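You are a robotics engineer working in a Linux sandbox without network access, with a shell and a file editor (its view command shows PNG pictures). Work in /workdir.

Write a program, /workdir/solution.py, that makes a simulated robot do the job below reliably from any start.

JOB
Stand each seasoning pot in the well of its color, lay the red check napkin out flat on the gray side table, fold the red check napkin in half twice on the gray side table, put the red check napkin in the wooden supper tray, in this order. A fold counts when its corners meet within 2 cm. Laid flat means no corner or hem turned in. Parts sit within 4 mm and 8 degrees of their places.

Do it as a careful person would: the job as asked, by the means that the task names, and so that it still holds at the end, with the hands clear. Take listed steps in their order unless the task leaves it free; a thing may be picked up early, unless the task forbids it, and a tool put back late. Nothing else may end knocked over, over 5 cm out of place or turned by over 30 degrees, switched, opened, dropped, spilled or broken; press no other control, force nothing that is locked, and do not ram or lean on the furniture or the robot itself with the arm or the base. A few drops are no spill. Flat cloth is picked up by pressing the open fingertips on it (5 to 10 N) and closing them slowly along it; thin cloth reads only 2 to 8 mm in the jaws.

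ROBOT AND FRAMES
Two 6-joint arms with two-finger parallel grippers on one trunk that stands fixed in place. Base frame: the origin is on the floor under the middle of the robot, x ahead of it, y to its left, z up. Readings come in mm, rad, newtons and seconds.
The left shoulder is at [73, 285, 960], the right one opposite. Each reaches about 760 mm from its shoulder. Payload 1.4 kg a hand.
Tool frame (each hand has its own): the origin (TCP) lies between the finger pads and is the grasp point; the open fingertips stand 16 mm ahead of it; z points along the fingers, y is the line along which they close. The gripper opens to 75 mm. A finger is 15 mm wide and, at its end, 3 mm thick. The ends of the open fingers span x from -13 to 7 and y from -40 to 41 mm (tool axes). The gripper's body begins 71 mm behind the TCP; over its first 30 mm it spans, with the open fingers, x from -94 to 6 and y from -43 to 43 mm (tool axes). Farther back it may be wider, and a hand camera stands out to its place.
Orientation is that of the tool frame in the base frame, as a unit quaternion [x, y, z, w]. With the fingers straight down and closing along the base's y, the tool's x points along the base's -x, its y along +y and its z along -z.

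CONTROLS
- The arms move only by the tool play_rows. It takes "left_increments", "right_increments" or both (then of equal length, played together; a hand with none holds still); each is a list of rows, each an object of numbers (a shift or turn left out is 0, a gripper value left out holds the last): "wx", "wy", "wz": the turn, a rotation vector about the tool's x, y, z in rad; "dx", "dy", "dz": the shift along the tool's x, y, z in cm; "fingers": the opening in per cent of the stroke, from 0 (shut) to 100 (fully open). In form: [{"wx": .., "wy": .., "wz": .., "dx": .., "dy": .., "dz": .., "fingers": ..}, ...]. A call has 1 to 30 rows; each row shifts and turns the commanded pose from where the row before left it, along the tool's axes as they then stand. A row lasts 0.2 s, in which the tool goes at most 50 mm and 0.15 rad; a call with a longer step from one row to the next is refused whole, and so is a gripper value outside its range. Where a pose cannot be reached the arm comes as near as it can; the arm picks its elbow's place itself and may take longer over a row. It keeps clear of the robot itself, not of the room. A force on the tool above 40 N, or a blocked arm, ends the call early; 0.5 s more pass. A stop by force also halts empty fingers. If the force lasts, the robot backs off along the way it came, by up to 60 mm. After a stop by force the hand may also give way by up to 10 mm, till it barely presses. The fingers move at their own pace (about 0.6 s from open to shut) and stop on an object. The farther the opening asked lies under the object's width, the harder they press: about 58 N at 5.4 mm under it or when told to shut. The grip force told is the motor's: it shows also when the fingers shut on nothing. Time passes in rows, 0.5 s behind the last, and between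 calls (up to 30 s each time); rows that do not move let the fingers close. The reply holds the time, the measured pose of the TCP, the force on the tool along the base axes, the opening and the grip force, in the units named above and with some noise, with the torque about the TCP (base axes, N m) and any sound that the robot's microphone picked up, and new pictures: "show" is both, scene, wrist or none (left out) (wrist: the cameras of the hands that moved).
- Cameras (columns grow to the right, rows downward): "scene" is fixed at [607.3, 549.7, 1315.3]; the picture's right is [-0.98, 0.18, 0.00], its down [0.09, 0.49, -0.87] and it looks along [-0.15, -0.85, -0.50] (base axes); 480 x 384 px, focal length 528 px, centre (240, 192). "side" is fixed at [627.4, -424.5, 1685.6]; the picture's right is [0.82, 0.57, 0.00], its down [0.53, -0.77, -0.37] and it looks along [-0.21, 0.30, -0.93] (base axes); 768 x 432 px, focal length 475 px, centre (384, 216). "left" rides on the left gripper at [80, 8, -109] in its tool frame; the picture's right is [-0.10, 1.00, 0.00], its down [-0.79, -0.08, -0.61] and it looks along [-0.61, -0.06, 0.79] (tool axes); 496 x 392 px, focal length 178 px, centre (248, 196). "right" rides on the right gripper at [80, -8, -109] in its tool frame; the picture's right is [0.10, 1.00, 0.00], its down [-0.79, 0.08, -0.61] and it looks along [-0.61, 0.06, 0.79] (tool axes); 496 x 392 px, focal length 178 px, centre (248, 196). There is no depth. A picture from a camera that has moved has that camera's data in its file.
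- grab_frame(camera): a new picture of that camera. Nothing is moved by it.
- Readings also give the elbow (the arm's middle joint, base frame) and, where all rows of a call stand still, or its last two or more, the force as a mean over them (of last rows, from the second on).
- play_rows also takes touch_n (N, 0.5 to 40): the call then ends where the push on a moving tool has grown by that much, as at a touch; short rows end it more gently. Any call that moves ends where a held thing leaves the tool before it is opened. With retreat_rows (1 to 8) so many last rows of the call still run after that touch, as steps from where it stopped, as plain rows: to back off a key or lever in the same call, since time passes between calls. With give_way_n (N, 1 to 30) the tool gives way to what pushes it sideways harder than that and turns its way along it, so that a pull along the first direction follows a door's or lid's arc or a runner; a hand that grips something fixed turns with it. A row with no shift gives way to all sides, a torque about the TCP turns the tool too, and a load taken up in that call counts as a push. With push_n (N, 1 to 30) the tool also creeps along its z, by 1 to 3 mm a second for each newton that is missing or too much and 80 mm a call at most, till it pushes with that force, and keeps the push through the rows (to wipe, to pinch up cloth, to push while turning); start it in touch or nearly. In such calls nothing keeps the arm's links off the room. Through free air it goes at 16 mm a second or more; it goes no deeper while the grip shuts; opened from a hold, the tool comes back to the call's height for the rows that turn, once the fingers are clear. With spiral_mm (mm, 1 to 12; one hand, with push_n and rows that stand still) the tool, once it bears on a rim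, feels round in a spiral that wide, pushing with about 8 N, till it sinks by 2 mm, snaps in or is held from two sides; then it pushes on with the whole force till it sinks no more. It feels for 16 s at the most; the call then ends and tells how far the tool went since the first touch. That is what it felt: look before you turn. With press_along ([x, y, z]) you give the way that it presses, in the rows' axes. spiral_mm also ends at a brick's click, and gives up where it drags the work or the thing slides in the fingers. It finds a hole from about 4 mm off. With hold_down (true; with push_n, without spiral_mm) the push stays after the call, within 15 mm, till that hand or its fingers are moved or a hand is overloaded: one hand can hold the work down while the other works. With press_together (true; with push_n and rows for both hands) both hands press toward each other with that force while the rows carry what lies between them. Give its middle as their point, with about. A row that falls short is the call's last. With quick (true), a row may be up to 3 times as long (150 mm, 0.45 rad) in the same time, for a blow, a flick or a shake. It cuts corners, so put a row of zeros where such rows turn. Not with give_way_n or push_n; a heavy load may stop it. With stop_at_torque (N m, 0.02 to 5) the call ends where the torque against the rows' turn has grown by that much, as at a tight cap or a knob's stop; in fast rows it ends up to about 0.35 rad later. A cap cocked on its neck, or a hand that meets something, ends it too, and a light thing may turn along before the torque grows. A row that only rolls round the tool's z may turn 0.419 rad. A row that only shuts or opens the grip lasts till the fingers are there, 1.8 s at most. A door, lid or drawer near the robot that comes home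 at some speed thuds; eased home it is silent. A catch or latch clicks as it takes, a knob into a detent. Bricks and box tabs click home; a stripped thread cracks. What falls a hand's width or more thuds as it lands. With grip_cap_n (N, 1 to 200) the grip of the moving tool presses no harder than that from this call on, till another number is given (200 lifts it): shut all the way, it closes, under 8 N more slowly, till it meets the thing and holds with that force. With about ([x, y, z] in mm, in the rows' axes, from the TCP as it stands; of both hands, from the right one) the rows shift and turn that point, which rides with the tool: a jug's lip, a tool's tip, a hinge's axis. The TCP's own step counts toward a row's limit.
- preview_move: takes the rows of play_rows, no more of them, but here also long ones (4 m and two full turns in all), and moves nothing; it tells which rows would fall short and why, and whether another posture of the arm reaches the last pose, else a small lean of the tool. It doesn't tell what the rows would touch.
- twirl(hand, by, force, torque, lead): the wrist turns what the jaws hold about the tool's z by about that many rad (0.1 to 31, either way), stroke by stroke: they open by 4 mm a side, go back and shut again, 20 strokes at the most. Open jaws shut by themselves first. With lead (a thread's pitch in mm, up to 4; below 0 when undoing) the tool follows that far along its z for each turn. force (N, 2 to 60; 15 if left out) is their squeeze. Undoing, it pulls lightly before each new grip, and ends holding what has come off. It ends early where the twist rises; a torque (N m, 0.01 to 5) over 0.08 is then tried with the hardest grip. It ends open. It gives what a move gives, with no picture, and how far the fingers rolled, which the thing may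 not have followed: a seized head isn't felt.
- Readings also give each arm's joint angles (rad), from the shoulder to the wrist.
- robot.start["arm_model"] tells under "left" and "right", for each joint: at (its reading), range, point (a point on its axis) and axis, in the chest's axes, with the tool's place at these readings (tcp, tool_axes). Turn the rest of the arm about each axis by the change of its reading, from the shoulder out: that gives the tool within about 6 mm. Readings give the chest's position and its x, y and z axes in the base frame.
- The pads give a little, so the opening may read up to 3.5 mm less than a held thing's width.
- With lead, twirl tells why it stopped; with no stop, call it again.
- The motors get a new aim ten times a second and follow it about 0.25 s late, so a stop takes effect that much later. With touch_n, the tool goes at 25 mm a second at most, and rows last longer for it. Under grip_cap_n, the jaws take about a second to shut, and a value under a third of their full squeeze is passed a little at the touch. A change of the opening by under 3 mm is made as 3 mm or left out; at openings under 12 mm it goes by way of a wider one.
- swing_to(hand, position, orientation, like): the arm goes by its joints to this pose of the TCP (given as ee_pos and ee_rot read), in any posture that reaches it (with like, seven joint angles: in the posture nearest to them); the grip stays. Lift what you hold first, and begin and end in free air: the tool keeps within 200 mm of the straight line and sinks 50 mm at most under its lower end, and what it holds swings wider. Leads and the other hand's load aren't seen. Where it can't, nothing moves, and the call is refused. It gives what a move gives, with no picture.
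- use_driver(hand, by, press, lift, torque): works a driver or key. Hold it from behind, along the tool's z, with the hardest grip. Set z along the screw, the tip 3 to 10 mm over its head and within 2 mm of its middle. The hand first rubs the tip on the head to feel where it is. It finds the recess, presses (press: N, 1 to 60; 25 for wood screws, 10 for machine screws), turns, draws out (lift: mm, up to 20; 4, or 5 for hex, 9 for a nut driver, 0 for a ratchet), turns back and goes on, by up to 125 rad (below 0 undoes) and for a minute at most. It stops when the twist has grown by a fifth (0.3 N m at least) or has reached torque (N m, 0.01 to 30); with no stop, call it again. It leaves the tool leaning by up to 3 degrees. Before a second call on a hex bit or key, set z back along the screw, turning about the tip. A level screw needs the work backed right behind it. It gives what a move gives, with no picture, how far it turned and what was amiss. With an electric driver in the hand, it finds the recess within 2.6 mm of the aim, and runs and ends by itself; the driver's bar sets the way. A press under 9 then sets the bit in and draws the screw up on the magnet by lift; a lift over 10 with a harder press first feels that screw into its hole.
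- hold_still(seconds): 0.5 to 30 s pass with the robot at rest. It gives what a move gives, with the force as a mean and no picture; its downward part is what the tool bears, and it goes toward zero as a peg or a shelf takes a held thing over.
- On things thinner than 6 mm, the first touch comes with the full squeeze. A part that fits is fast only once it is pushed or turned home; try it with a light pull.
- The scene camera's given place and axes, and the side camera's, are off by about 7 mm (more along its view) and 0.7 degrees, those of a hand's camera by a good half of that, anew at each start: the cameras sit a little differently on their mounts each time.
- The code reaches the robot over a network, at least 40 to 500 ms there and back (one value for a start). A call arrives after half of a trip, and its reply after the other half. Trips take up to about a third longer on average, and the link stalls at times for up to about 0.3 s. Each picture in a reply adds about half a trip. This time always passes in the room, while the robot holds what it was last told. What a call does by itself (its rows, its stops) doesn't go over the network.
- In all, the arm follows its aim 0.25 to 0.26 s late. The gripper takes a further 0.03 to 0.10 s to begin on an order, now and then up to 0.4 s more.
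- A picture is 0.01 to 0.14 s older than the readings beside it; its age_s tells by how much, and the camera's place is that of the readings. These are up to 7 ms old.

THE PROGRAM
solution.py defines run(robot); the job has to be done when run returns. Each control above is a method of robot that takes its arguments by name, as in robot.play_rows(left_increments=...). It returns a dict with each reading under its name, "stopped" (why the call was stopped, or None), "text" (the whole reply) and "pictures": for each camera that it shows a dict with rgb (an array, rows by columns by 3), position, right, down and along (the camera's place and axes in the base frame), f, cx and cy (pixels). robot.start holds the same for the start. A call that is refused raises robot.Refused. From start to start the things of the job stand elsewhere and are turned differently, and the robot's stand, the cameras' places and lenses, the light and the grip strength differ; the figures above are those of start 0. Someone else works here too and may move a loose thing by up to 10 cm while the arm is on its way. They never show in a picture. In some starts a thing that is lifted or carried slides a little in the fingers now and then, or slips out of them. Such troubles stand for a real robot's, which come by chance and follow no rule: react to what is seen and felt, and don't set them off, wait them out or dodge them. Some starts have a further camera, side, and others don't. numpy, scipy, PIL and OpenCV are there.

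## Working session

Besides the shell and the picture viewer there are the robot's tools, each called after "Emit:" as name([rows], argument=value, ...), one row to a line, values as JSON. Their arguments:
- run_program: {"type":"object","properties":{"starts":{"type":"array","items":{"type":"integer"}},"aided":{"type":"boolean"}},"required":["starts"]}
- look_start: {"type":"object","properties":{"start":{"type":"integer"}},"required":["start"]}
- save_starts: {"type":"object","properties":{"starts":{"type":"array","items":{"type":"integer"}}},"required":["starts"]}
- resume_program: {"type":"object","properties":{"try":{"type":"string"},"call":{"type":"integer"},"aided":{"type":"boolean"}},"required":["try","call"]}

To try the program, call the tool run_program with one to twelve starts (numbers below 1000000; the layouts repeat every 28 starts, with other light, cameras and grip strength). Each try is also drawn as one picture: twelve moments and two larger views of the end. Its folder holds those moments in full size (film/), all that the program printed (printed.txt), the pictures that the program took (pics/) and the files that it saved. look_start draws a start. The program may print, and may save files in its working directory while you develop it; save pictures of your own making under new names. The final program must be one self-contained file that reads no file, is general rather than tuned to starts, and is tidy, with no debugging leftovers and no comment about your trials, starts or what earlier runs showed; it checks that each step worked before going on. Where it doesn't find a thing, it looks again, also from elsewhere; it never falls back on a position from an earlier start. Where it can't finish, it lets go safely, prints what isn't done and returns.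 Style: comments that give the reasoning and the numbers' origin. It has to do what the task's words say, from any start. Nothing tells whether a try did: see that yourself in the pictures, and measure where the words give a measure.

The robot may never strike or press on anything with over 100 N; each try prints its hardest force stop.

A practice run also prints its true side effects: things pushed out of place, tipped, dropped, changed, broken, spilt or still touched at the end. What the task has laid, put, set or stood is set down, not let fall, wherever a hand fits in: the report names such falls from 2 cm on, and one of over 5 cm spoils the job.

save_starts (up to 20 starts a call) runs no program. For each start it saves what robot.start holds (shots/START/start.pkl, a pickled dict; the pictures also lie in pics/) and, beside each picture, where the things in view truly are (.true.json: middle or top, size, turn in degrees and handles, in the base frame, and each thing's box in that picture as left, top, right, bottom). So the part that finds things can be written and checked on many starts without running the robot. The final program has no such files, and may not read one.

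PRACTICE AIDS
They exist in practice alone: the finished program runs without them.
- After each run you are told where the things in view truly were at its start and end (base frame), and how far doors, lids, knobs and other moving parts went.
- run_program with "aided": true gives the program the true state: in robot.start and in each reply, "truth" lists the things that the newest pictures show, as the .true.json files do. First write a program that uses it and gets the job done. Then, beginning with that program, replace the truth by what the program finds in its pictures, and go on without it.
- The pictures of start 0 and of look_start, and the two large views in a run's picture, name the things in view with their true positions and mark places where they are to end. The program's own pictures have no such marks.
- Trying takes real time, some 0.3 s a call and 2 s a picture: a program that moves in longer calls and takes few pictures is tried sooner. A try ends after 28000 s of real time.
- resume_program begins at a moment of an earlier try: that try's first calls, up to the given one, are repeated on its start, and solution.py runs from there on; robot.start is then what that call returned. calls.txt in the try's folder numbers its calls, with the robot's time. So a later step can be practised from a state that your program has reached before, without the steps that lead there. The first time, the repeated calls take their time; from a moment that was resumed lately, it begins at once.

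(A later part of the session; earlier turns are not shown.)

View /workdir/v.png

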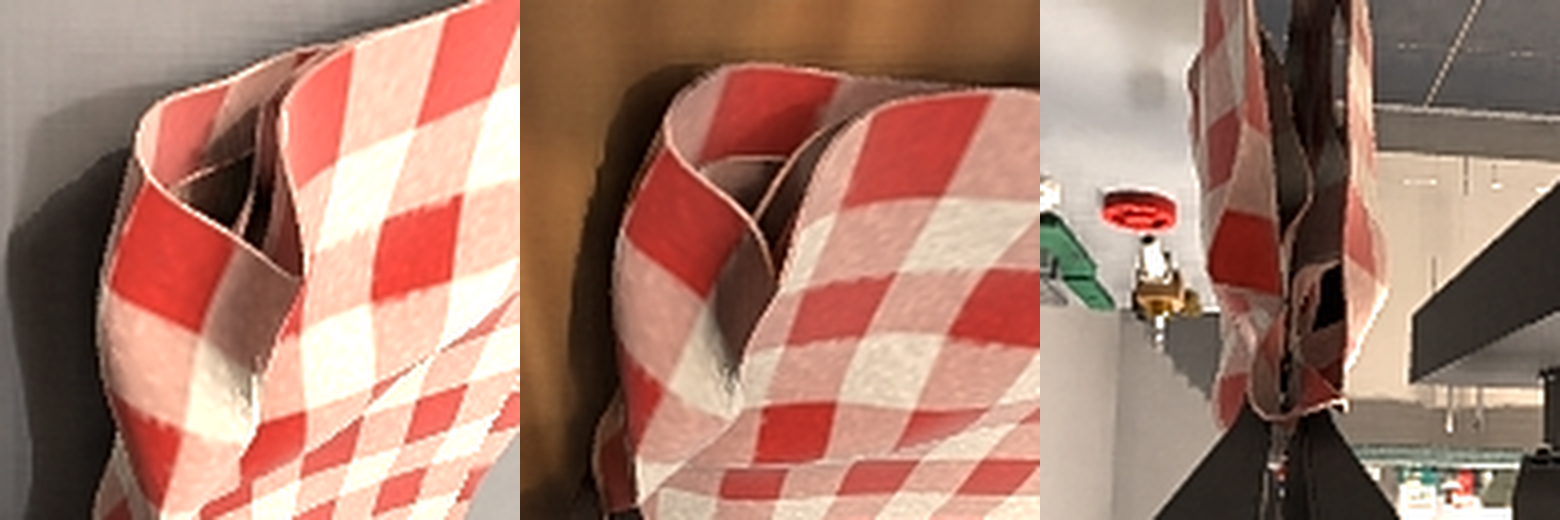

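```bash
cd /workdir; ls; wc -l src/*.py; ls dev | tr '\n' ' '; cat src/10_geometry.py src/20_view.py
```

```text
__pycache__
cache
dev
m_scene0.png
m_scene1.png
m_side0.png
m_side1.png
pics
runs
shots
solution.py
src
start0
summ.py
summ2.py
v.png
v1.png
v2.png
v3.png
  196 src/10_geometry.py
  101 src/20_view.py
  232 src/30_calib.py
  240 src/40_rig.py
  167 src/50_potsight.py
  182 src/55_pots.py
  160 src/60_clothsight.py
  252 src/70_clothmoves.py
  239 src/75_spread.py
   97 src/80_fold.py
 1866 total
base0.py build.py calfit.pkl calfit.py callof.sh calmodel.py caps.pkl caps.py caps2.pkl cloth0.py cloth1.py cloth2.py cloth3.py cu.py devtools.py e1.py e10.py e11.py e12.py e13.py e14.py e15.py e16.py e17.py e18.py e19.py e2.py e20.py e21.py e22.py e23.py e24.py e25.py e26.py e27.py e28.py e29.py e3.py e30.py e31.py e32.py e33.py e34.py e35.py e36.py e37.py e38.py e39.py e4.py e40.py e41.py e42.py e43.py e44.py e45.py e46.py e47.py e48.py e5.py e6.py e7.py e8.py e9.py full.sh hang.py heaps.py kin.py kin0.py lat.py lib.py mont.py mv.py obs.pkl ops.py ov.py ov2.py pots0.py pv.py seq.py show.sh specs src_backup_040 states.py surveys.pkl t.py t10.py t11.py t12.py t13.py t14.py t15.py t16.py t17.py t18.py t19.py t2.py t20.py t21.py t22.py t23.py t24.py t25.py t26.py t27.out t27.py t28.py t29.py t3.py t30.py t31.py t32.py t33.py t34.py t35.py t36.py t37.py t38.py t39.py t4.py t40.py t41.py t48.py t5.py t6.py t7.py t8.py t9.py two.sh vis0.py import re
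from functools import partial

import cv2
import numpy as np
from scipy.spatial.transform import Rotation

# ---------------------------------------------------------------- dimensions
# All lengths are in mm. The sizes of the things were measured once, in pictures of them.
TABLE_Z = 740.0
TRAY_HALF = np.array([144.0, 114.0])   # outside; the wells are at the -x end
TRAY_RIM_Z, TRAY_FLOOR_Z, RING_Z = 764.0, 745.0, 762.0
BAY, BAY_HALF = np.array([27.0, 0, TRAY_FLOOR_Z]), np.array([109.0, 106.0])   # the compartment beside the wells
RING_RADIUS = 24.5
WELLS = np.array([[-111.2, (k - 1.5) * 54.33, RING_Z] for k in range(4)])
POT_RADIUS, POT_HEIGHT = 17.0, 57.0
# The tray stands in a corner of the room. In its frame: the wall behind it (x), the wall to its
# right (y), and the front, right side and top of boxes round other people's things and their leaning
# card on the table's left.
WALLS = (164.0, -170.0)
NEIGHBOURS = ((-250, 513, 750), (-45, 522, 810), (-135, 598, 830), (-135, 690, 905), (50, 535, 1100))

# The arms, from robot.start["arm_model"]; its third joint is fixed and is left out.
SIDE = {"left": 1, "right": -1}
JOINT_MIN = np.array([-2.58, -1.535, 0.45, -1.535, 0.035, -2.059])   # 0.45: elbow nearly straight
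JOINT_MAX = np.array([2.58, 2.059, 3.054, 1.535, 3.106, 2.059])
UPPER_ARM, FOREARM, WRIST_LINK = 264.0, np.array([245.0, 0, 60]), 74.0
WRIST_TO_TCP = np.array([-44.0, 0, -166.3])
DOWN = np.diag([-1.0, 1, -1])          # fingers straight down, closing along y
UP = np.array([0.0, 0, 1])
OTHER = {"left": "right", "right": "left"}
TRUNK_X, TRUNK_Z = 150.0, 1030.0       # a hand behind and below these meets the robot's trunk


class Trouble(Exception):
    """A step cannot be done as planned."""


# ------------------------------------------------------------------ geometry
def rot(v):
    return cv2.Rodrigues(np.asarray(v, float))[0]


def rotvec(R):
    return Rotation.from_matrix(R).as_rotvec()


def rot_x(a):
    return rot([a, 0, 0])


def rot_y(a):
    return rot([0, a, 0])


def rot_z(a):
    return rot([0, 0, a])


def unit(v):
    v = np.asarray(v, float)
    return v / (np.linalg.norm(v, axis=-1, keepdims=True) + 1e-9)


def ramp(x, zero, one):
    return np.clip((x - zero) / (one - zero), 0, 1)


def at(xy, z):
    return np.array([xy[0], xy[1], z], float)


def wrap(degrees):
    return (degrees + 180) % 360 - 180


def towards(degrees):
    return np.array([np.cos(np.radians(degrees)), np.sin(np.radians(degrees)), 0])


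def bearing(d):
    return np.degrees(np.arctan2(d[1], d[0]))


def aim(heading, lean=0.0):
    """Tool orientation with a level closing line: the fingers lean from straight down
    towards `heading` (both in degrees), and the camera is on the side they lean away from."""
    return rot_z(np.radians(heading)) @ rot_y(-np.radians(lean)) @ DOWN


def arm_base(hand):
    return np.array([60.0, 300.0 * SIDE[hand], 960.0])


def outward(hand, point):
    return unit(at(point - arm_base(hand), 0))


def forward(hand, q):
    """TCP position and orientation, and the places of shoulder, elbow and the two wrist joints."""
    s = -SIDE[hand]
    R = rot_z(s * q[0])
    joints = [arm_base(hand) + 20 * R[:, 0]]
    for turn, link in ((q[1], UPPER_ARM * UP), (q[2] - np.pi / 2, FOREARM),
                       (q[3] - np.pi / 2, -WRIST_LINK * UP)):
        R = R @ rot_y(turn)
        joints.append(joints[-1] + R @ link)
    R = R @ rot_x(-s * (q[4] - np.pi / 2)) @ rot_z(-s * q[5])
    return joints[-1] + R @ WRIST_TO_TCP, R @ DOWN, np.array(joints)


def posture(hand, p, R):
    """Joint angles of the elbow-up posture, which are NaN where the arm is too short, and the
    places of the elbow and the two wrist joints. Here and below, poses may be stacked."""
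    s = -SIDE[hand]
    M = R @ DOWN
    palm = p - M @ WRIST_TO_TCP
    x, y, z = np.moveaxis(palm - arm_base(hand), -1, 0)
    out = unit(np.stack([x, y, 0 * x], -1))
    along, across = (np.einsum("...i,...ij->j...", axis, M) for axis in (out, np.cross(UP, out)))
    pitch = np.arctan2(along[2], M[..., 2, 2])
    r, z = np.hypot(x, y) - 20 + WRIST_LINK * np.sin(pitch), z + WRIST_LINK * np.cos(pitch)
    a, b, c = UPPER_ARM, np.linalg.norm(FOREARM), np.hypot(r, z)
    shoulder = np.arctan2(r, z) - np.arccos(np.clip((a * a + c * c - b * b) / (2 * a * c), -1, 1))
    elbow = np.arccos(np.clip((c * c - a * a - b * b) / (2 * a * b), -1, 1)) + np.arctan2(FOREARM[2], FOREARM[0])
    q = np.stack([s * np.arctan2(y, x), shoulder, elbow, pitch - shoulder - elbow + np.pi,
                  np.pi / 2 + s * np.arcsin(np.clip(across[2], -1, 1)), -s * np.arctan2(across[0], across[1])], -1)

    def link(length, angle):
        return length * (np.sin(angle)[..., None] * out + np.cos(angle)[..., None] * UP)

    places = arm_base(hand) + 20 * out + link(UPPER_ARM, shoulder), palm + link(WRIST_LINK, pitch), palm
    return np.where(((50 < c) & (c < a + b))[..., None], q, np.nan), places


def inverse(hand, p, R):
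    q = posture(hand, p, R)[0]
    return None if np.isnan(q[0]) else q


HOME_JOINTS = inverse("right", np.array([290.0, -285, 980]), DOWN)


def between(a, b, t):
    """The pose at fraction t of the straight way from pose a to pose b."""
    return a[0] + t * (b[0] - a[0]), a[1] @ rot(t * rotvec(a[1].T @ b[1]))


def finger_hull(sign, opening):
    """Corners of one wedge-shaped finger in the tool frame."""
    half = opening / 2
    return np.array([[7, half, 16], [7, half + 3, 16], [-13, half, 16], [-13, half + 3, 16],
                     [7, half, -65], [7, half + 29, -58], [-94, half, -71],
                     [-94, half + 7, -71]]) * [1, sign, 1]


HAND_BODY = np.array([[x, y, z] for x, z in ((-94, -68), (8, -68), (0, -130)) for y in (-56, 56)], float)


FINGER_POINTS = 32


def carried(pose, points):
    """Points of the tool frame in the base frame."""
    return pose[0][..., None, :] + points @ np.swapaxes(pose[1], -1, -2)


def hand_points(hand, pose, opening):
    """Points that outline the fingers (the first FINGER_POINTS their ends), the body, the camera and the wrist."""
    hulls = np.array([finger_hull(1, opening), finger_hull(-1, opening)])
    fingers = (hulls[:, :4] + np.linspace(0, 1, 9)[:, None, None, None] * (hulls[:, 4:] - hulls[:, :4])).reshape(-1, 3)
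    rail = [[-96, y, -54] for y in (-45, -15, 15, 45)]
    camera = [[x, y + 8 * SIDE[hand], z] for x, z in ((70, -85), (108, -110), (85, -150)) for y in (-25, 0, 25)]
    # A motor stands out from the wrist by 95 mm, away from the shoulder.
    palm = pose[0] - pose[1] @ DOWN @ WRIST_TO_TCP
    out = unit((palm - arm_base(hand)) * [1, 1, 0])
    motor = [palm + x * out + y * np.cross(UP, out) for x, y in ((95, -30), (95, 30), (0, -45), (0, 45))]
    return np.concatenate([carried(pose, np.vstack([fingers, HAND_BODY, rail, camera])), np.stack(motor, -2)], -2)


def arm_balls(hand, pose):
    """Balls (rows of x, y, z, radius) that enclose the fingers, the hand's body, its camera, the wrist
    and the forearm, with the margin that the robot itself keeps between its arms."""
    elbow, wrist, palm = posture(hand, *pose)[1]
    parts = np.array([[-3, 0, 0, 24], [-22, 0, -32, 44], [-66, 24, -78, 46], [-66, -24, -78, 46], [-20, 24, -85, 46],
                      [-20, -24, -85, 46], [-44, 0, -150, 58], [82, 8 * SIDE[hand], -115, 46]], float)
    motor = palm + 62 * unit((palm - arm_base(hand)) * [1, 1, 0])
    links = np.stack([motor] + [wrist + t * (elbow - wrist) for t in (0, 0.25, 0.5, 0.75, 1)], -2)
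    centres = np.concatenate([carried(pose, parts[:, :3]), links], -2)
    return np.concatenate([centres, 0 * centres[..., :1] + np.r_[parts[:, 3], [46] * 6][:, None]], -1)


def gap_between(a, b):
    """The least gap between two sets of balls; leading axes are broadcast."""
    a, b = a[..., :, None, :], b[..., None, :, :]
    return (np.linalg.norm(a[..., :3] - b[..., :3], axis=-1) - a[..., 3] - b[..., 3]).min((-1, -2))


# ------------------------------------------------------------------ pictures
def sample(image, uv):
    """Bilinear look-up at picture points of any shape; zero outside the picture."""
    flat = np.clip(np.asarray(uv, np.float32).reshape(-1, 2) - 0.5, -1e4, 1e4)
    padded = np.zeros((-(-max(len(flat), 1) // 1000) * 1000, 2), np.float32)
    padded[:len(flat)] = flat
    values = cv2.remap(image, padded.reshape(-1, 1000, 2), None, cv2.INTER_LINEAR)
    return values.reshape((-1,) + image.shape[2:])[:len(flat)].reshape(np.shape(uv)[:-1] + image.shape[2:])


def project(camera, points):
    p, R, f, centre = camera
    d = (np.asarray(points, float) - p) @ R
    return centre + f * d[..., :2] / np.maximum(d[..., 2:], 1e-3)


def chroma(image):
    """log(R/G) and log(G/B): colour that does not depend on how brightly a thing is lit."""
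    log = np.log(np.maximum(image, 1))
    return log[..., 0] - log[..., 1], log[..., 1] - log[..., 2]


class View:
    """One picture, white-balanced, with the readings that belong to it."""

    def __init__(self, name, picture, reading):
        self.name = name
        image = picture["rgb"].astype(np.float32) + 4
        u, v = chroma(image)
        # The table and the walls are gray and fill most of every picture.
        gray = (abs(u) < 0.25) & (abs(v) < 0.25) & (image[..., 1] > 55)
        if gray.sum() > 500:
            image *= np.exp([-np.median(u[gray]), 0, np.median(v[gray])]).astype(np.float32)
        self.image = image
        u, v = chroma(cv2.GaussianBlur(image, (0, 0), 0.7))
        # The tray's wood has u about 0.4 and v about 0.6; red things have v near 0.
        self.wood = (ramp(v, 0.22, 0.36) * ramp(u, 0.08, 0.2) * ramp(u - v, 0.3, 0.12)).astype(np.float32)
        axes = np.array([picture["right"], picture["down"], picture["along"]], float).T
        self.told = (np.array(picture["position"], float), Rotation.from_matrix(axes).as_matrix(),
                     picture["f"], np.array([picture["cx"], picture["cy"]]))
        self.camera = self.told
        self.free = np.ones(image.shape[:2], np.float32)
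        if name in SIDE:
            self.joints = np.delete(reading[name + "_joint angles"], 2)
            self.read = read_pose(reading, name)
            self.tool = self.read
            self.opening = reading[name + "_gripper_width"]

    def project(self, points):
        return project(self.camera, points)

    def on_plane(self, uv, z):
        p, R, f, centre = self.camera
        uv = (np.asarray(uv, float) - centre) / f
        ray = np.concatenate([uv, np.ones(uv.shape[:-1] + (1,))], -1) @ R.T
        return p + ray * (z - p[2]) / np.minimum(ray[..., 2:], -1e-3)

    def hide(self, points, margin=3):
        """Mark the outline of a convex body as not to be looked at."""
        p, R = self.camera[:2]
        if np.all((points - p) @ R[:, 2] > 5):
            hull = cv2.convexHull(np.clip(self.project(points), -5e3, 5e3).astype(np.int32))
            cv2.fillConvexPoly(self.free, hull, 0)
            cv2.polylines(self.free, [hull], True, 0, 2 * margin)

    def hide_hand(self, tool, opening, margin=3):
        p, R = tool
        for part in (finger_hull(1, opening), finger_hull(-1, opening), HAND_BODY):
            self.hide(p + part @ R.T, margin)

    def normals(self, points, tangents, inward):
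        """Where edge points show, and the edges' normals in the picture, on the side of `inward`."""
        uv = self.project(points)
        t = unit(self.project(points + tangents) - uv)
        n = np.c_[-t[:, 1], t[:, 0]]
        return uv, n * np.sign(((self.project(points + inward) - uv) * n).sum(1))[:, None]

    def edges(self, inside, uv, n, reach):
        """Search along normals for the step from a region (`inside`, 0 to 1, behind the normal)
        to anything else. Returns the sub-pixel places and which were found."""
        s = np.arange(-reach - 2, reach + 2.01, 0.5)
        line = uv[:, None] + s[None, :, None] * n[:, None]
        colour, region, free = sample(self.image, line), sample(inside, line), sample(self.free, line) > 0.99
        i = np.arange(4, len(s) - 4)
        step = np.linalg.norm(colour[:, i + 1] - colour[:, i - 1], axis=2) / (colour[:, i].mean(2) + 20)
        score = (step * np.maximum(region[:, i - 4], region[:, i - 3])
                 * (1 - np.minimum(region[:, i + 4], region[:, i + 3]))
                 * free[:, i - 4] * free[:, i + 4] * np.exp(-0.5 * (s[i] / reach) ** 2))
        k = i[score.argmax(1)]
        # The edge lies where the colour has gone half of the way from one side to the other.
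        piece = colour[np.arange(len(uv))[:, None], k[:, None] + np.arange(-3, 4)]
        change = piece[:, -1] - piece[:, 0]
        gone = ((piece - piece[:, :1]) * change[:, None]).sum(2) / ((change ** 2).sum(1)[:, None] + 1e-6)
        offset = s[k] + 1.25 - 0.5 * np.clip(gone[:, 1:-1], 0, 1).sum(1)
        return uv + offset[:, None] * n, score.max(1) > 0.04


def read_pose(reading, hand):
    return np.array(reading[hand + "_ee_pos"], float), Rotation.from_quat(reading[hand + "_ee_rot"]).as_matrix()
```

```bash
cd /workdir; cat src/40_rig.py
```

```text
# -------------------------------------------------------------------- motion
def increments(poses):
    """The rows that lead from each of these poses to the next."""
    steps = [np.r_[R0.T @ (p1 - p0) / 10, rotvec(R0.T @ R1)] for (p0, R0), (p1, R1) in zip(poses, poses[1:])]
    return [dict(zip(("dx", "dy", "dz", "wx", "wy", "wz"), step.tolist())) for step in steps]


class Rig:
    """Both arms, commanded by true poses: (position, rotation) pairs in the base frame."""

    def __init__(self, robot):
        self.robot, self.reading = robot, robot.start
        self.command = {hand: read_pose(self.reading, hand) for hand in SIDE}
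        self.touched = {}   # hand: its height when a stop or a push last shifted its command
        self.fixed = [name for name in robot.start["pictures"] if name not in SIDE]
        self.cal = Calibration(np.zeros(3), self.fixed + list(SIDE))
        self.room = None   # the tray's frame at the start, which tells where the walls are
        self.pots = {}   # colour: middle of the cap, for the pots that stand somewhere
        self.dice = np.random.default_rng(0)
        self.handled = None   # the colour of the pot that the fingers are meant to touch

    def joints(self, hand):
        return np.delete(self.reading[hand + "_joint angles"], 2)

    def tool(self, hand):
        """Where the hand is."""
        return self.cal.true_tool(hand, self.joints(hand), read_pose(self.reading, hand))

    def goal(self, hand):
        """Where the hand was last told to be."""
        q = inverse(hand, *self.command[hand])
        return self.cal.true_tool(hand, self.joints(hand) if q is None else q, self.command[hand])

    def opening(self, hand):
        return self.reading[hand + "_gripper_width"]

    def clearance(self, hand, pose, opening=75.0, ignore=None, trunk=True):
        """The least gap between the hand and the trunk or the room, pots included and the table's top left out."""
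        points = hand_points(hand, pose, opening)
        x, y, z = np.moveaxis(points, -1, 0)
        u, v, _ = np.moveaxis(within(self.room, points), -1, 0)
        gaps = [WALLS[0] - u, v - WALLS[1]] + trunk * [np.maximum(x - TRUNK_X, z - TRUNK_Z)]
        gaps += [np.max([front - u, right - v, z - top], 0) for front, right, top in NEIGHBOURS]
        gaps += [np.maximum(np.hypot(x - cap[0], y - cap[1]) - POT_RADIUS, z - cap[2] - CAP_RISE)
                 for colour, cap in self.pots.items() if colour != ignore]
        return np.min(gaps, (0, -1))

    def slack(self, hand, pose):
        """How far (rad) the arm stays from its joints' limits in this pose; below 0 out of reach."""
        q = self.cal.read_joints(hand, pose)
        return -1.0 if q is None else min((q - JOINT_MIN).min(), (JOINT_MAX - q).min())

    def play(self, rows, **options):
        """Play rows for one or both hands; returns why they stopped early, or None."""
        self.reading = self.robot.play_rows(**{hand + "_increments": r for hand, r in rows.items()}, **options)
        lost = self.reading["stopped"] or "push_n" in options or "out of reach" in self.reading["text"]
        for hand in rows:
            p, R = self.command[hand]
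            for row in rows[hand]:
                p = p + R @ [10 * row.get(k, 0) for k in ("dx", "dy", "dz")]
                R = R @ rot([row.get(k, 0) for k in ("wx", "wy", "wz")])
            self.command[hand] = p, R
            # A stop or a push shifts the command by an unknown amount. The reading stands in
            # for it, and does so well once the hand has come free of what it touched.
            height = self.tool(hand)[0][2]
            if lost or height > self.touched.get(hand, np.inf) + 8:
                self.command[hand] = read_pose(self.reading, hand)
                self.touched[hand] = height if lost else np.inf
        return self.reading["stopped"]

    def told(self, hand, pose):
        """What to ask for so that the hand truly gets this pose."""
        q = self.cal.read_joints(hand, pose)
        if q is None:
            raise Trouble(f"the {hand} hand does not reach {pose[0].round()}")
        return forward(hand, q)[:2]

    def allows(self, paths):
        """Whether the robot itself finds that its arms get through these poses and past each other."""
        try:
            text = self.robot.preview_move(**{
                hand + "_increments": increments([self.command[hand]] + [self.told(hand, pose) for pose in poses])
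                for hand, poses in paths.items()})["text"]
        except (Trouble, self.robot.Refused) as e:
            LOG('   PREVIEW refused', e)
            return False
        if 'every row' not in text: LOG('   PREVIEW', text[:200])
        return "other arm" not in text and all(float(mm) < 20 for mm in re.findall(r"short by ([\d.]+)", text))

    def move(self, paths, step=40.0, opening=None, **options):
        """Go along straight lines through lists of poses, one list for each hand that moves,
        by `step` mm a row at the most. Returns why the move stopped early, or None."""
        paths = {hand: [self.goal(hand)] + poses for hand, poses in paths.items()}
        counts = np.max([[1 + int(max(np.linalg.norm(p1 - p0) / step, np.linalg.norm(rotvec(R0.T @ R1)) / min(0.13, step / 120)))
                          for (p0, R0), (p1, R1) in zip(poses, poses[1:])] for poses in paths.values()], 0)
        rows = {}
        for hand, poses in paths.items():
            fine = [between(a, b, (i + 1) / count) for a, b, count in zip(poses, poses[1:], counts) for i in range(count)]
            # The robot keeps clear of itself, but it does not know the room.
            stack = tuple(np.array(part) for part in zip(poses[0], *fine))
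            gaps = self.clearance(hand, stack, self.opening(hand) if opening is None else opening, self.handled, trunk=False)
            if gaps.min() < min(0, gaps[0]) - 3:
                raise Trouble(f"the {hand} hand has no way to {poses[-1][0].round()}")
            rows[hand] = increments([self.command[hand]] + [self.told(hand, pose) for pose in fine])
            if opening is not None:
                rows[hand][0]["fingers"] = opening / 0.75
        for first in range(0, counts.sum(), 30):
            if self.play({hand: r[first:first + 30] for hand, r in rows.items()}, **options):
                return self.reading["stopped"]
        return None

    def go(self, paths, **options):
        """A move through free air, where nothing should stop it."""
        stopped = self.move(paths, **options)
        if stopped:
            raise Trouble(stopped)

    def grip(self, openings, **options):
        self.play({hand: [{"fingers": mm / 0.75}] for hand, mm in openings.items()}, **options)

    def look(self, name):
        """A new picture, placed by the calibration, with the hands masked out."""
        view = View(name, self.robot.grab_frame(camera=name)["pictures"][name], self.reading)
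        self.cal.pose_view(view)
        if name in SIDE:
            view.hide_hand(view.tool, view.opening)
        return view

    def travel(self, hand, pose, opening=None, step=40.0):
        """Go from one pose above all things to another, by the roomiest of a few ways."""
        start = self.goal(hand)
        floor = min(start[0][2], pose[0][2])
        hub = np.array([330.0, 240 * SIDE[hand], max(floor, 930)])
        out, back = [(p - 110 * outward(hand, p) + 20 * UP, R) for p, R in (start, pose)]
        ways = [[pose], [(pose[0], start[1]), pose], [(start[0], pose[1]), pose], [back, pose], [out, pose],
                [out, back, pose], [(hub, start[1]), (hub, pose[1]), pose]]
        q0, q1 = inverse(hand, *start), inverse(hand, *pose)
        if q0 is not None and q1 is not None:
            arc = [forward(hand, q)[:2] for q in np.linspace(q0, q1, int(abs(q1 - q0).max() / 0.25) + 2)[1:-1]]
            ways.append([(at(p, max(p[2], floor)), R) for p, R in arc] + [pose])
        other = arm_balls(OTHER[hand], self.goal(OTHER[hand]))

        def gap(pose):
            return min(self.clearance(hand, pose, self.opening(hand)), gap_between(arm_balls(hand, pose), other) + 10)

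        enough = min(20, gap(start) - 2, gap(pose) - 2)

        def room(way):
            poses = [between(a, b, t) for a, b in zip([start] + way, way) for t in np.linspace(0, 1, 4 + 12 // len(way))[1:]]
            if min(self.slack(hand, pose) for pose in poses) < 0:
                return -np.inf
            return min([enough] + [gap(pose) for pose in poses])

        rooms = [room(way) for way in ways]
        for k in np.argsort(-np.array(rooms), kind="stable"):
            # A way with ample room needs no second opinion.
            if rooms[k] >= 20 or self.allows({hand: ways[k]}):
                return self.go({hand: ways[k]}, opening=opening, step=step)
        raise Trouble(f"the {hand} hand has no way to {pose[0].round()}")

    def settle(self, hand, pose, tolerance=0.8):
        """The soft joints come to rest a little off their command; move it until they don't."""
        for _ in range(3):
            miss = pose[0] - self.tool(hand)[0]
            if np.linalg.norm(miss) > tolerance:
                self.go({hand: [(self.goal(hand)[0] + miss, pose[1])]}, step=10)

    def rise(self, hands, mm, **options):
        self.go({hand: [(self.goal(hand)[0] + mm * UP, self.goal(hand)[1])] for hand in hands}, **options)

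    def press(self, hand, rows, newtons, **options):
        """Press straight down, however the hand leans."""
        return self.play({hand: rows}, push_n=newtons, press_along=(-self.tool(hand)[1][2]).tolist(), **options)

    def park(self, hand):
        """High up in front of its own shoulder, out of the other hand's way."""
        self.travel(hand, (np.array([215.0, 320 * SIDE[hand], 1000]), aim(0, 5)))

    def park_both(self):
        """The hand that is nearer to the trunk may be in the other one's way."""
        first, second = sorted(SIDE, key=lambda hand: self.tool(hand)[0][0])
        try:
            self.park(first)
        except Trouble:
            first, second = second, first
            self.park(first)
        self.park(second)

    def look_from(self, hand, pose):
        self.travel(hand, pose)
        return self.look(hand)

    def vantage(self, hand, target, height, heading, lean, tilt=0.0):
        """A pose with the TCP at `height` from which the camera sees `target` just above the
        fingertips. It leans further if the arm is too short, and stands further ahead if the trunk
        is in the way. None if there is no such pose."""
        for more, ahead in [(5 * k, 0) for k in range(9)] + [(0, 20 * k) for k in range(1, 8)]:
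            R = aim(heading, lean + more) @ rot_x(np.radians(tilt))
            sight = R @ [-0.33, 0, 0.94]
            camera = R @ [80, 0, -109]
            p = target + sight * (height + camera[2] - target[2]) / sight[2] - camera + [ahead, 0, 0]
            if self.slack(hand, (p, R)) > 0.1 and self.clearance(hand, (p, R)) > 25:
                return p, R
        return None

    def calibrate(self):
        """Find the tray, then look at it with each hand from several sides. Returns the pictures."""
        views = [View(name, picture, self.reading) for name, picture in self.robot.start["pictures"].items()]
        tray = find_tray(views)
        if tray is None:
            raise Trouble("the tray is not to be seen")
        self.cal.state[:3] = tray
        for view in views:
            if view.name in self.fixed:
                self.cal.see_tray(view, rough=True)
        self.room = self.cal.tray.copy()
        self.park("left")
        tours = {"right": [(-110, 0, 960, 0, 10, 0), (-90, 30, 900, -40, 5, 10), (-100, 60, 940, -30, 15, -10),
                           (-140, 20, 880, 15, 0, -8), (-80, 90, 960, 10, 15, 12)],
                 "left": [(-70, 60, 960, -70, 30, 0), (-90, 60, 900, -45, 35, 12), (-60, 80, 920, -90, 30, -15),
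                          (-60, 70, 990, -60, 40, 0), (-70, 90, 880, -65, 25, 5)]}
        seen = []
        for hand, tour in tours.items():
            poses = [self.vantage(hand, place(self.cal.tray, [x, y, 750]), *angles) for x, y, *angles in tour]
            views = [self.look_from(hand, pose) for pose in poses if pose]
            self.cal.see_fingertips(views)
            fits = 0
            for view in views + views[:2]:
                view.free[:] = 1
                self.cal.pose_view(view)
                view.hide_hand(view.tool, view.opening)
                fits += self.cal.see_tray(view, rough=fits < 2)
            if fits < 2:
                raise Trouble(f"the {hand} hand's camera does not find the tray")
            self.park(hand)
            seen += views
        self.room = self.cal.tray.copy()
        return seen
```

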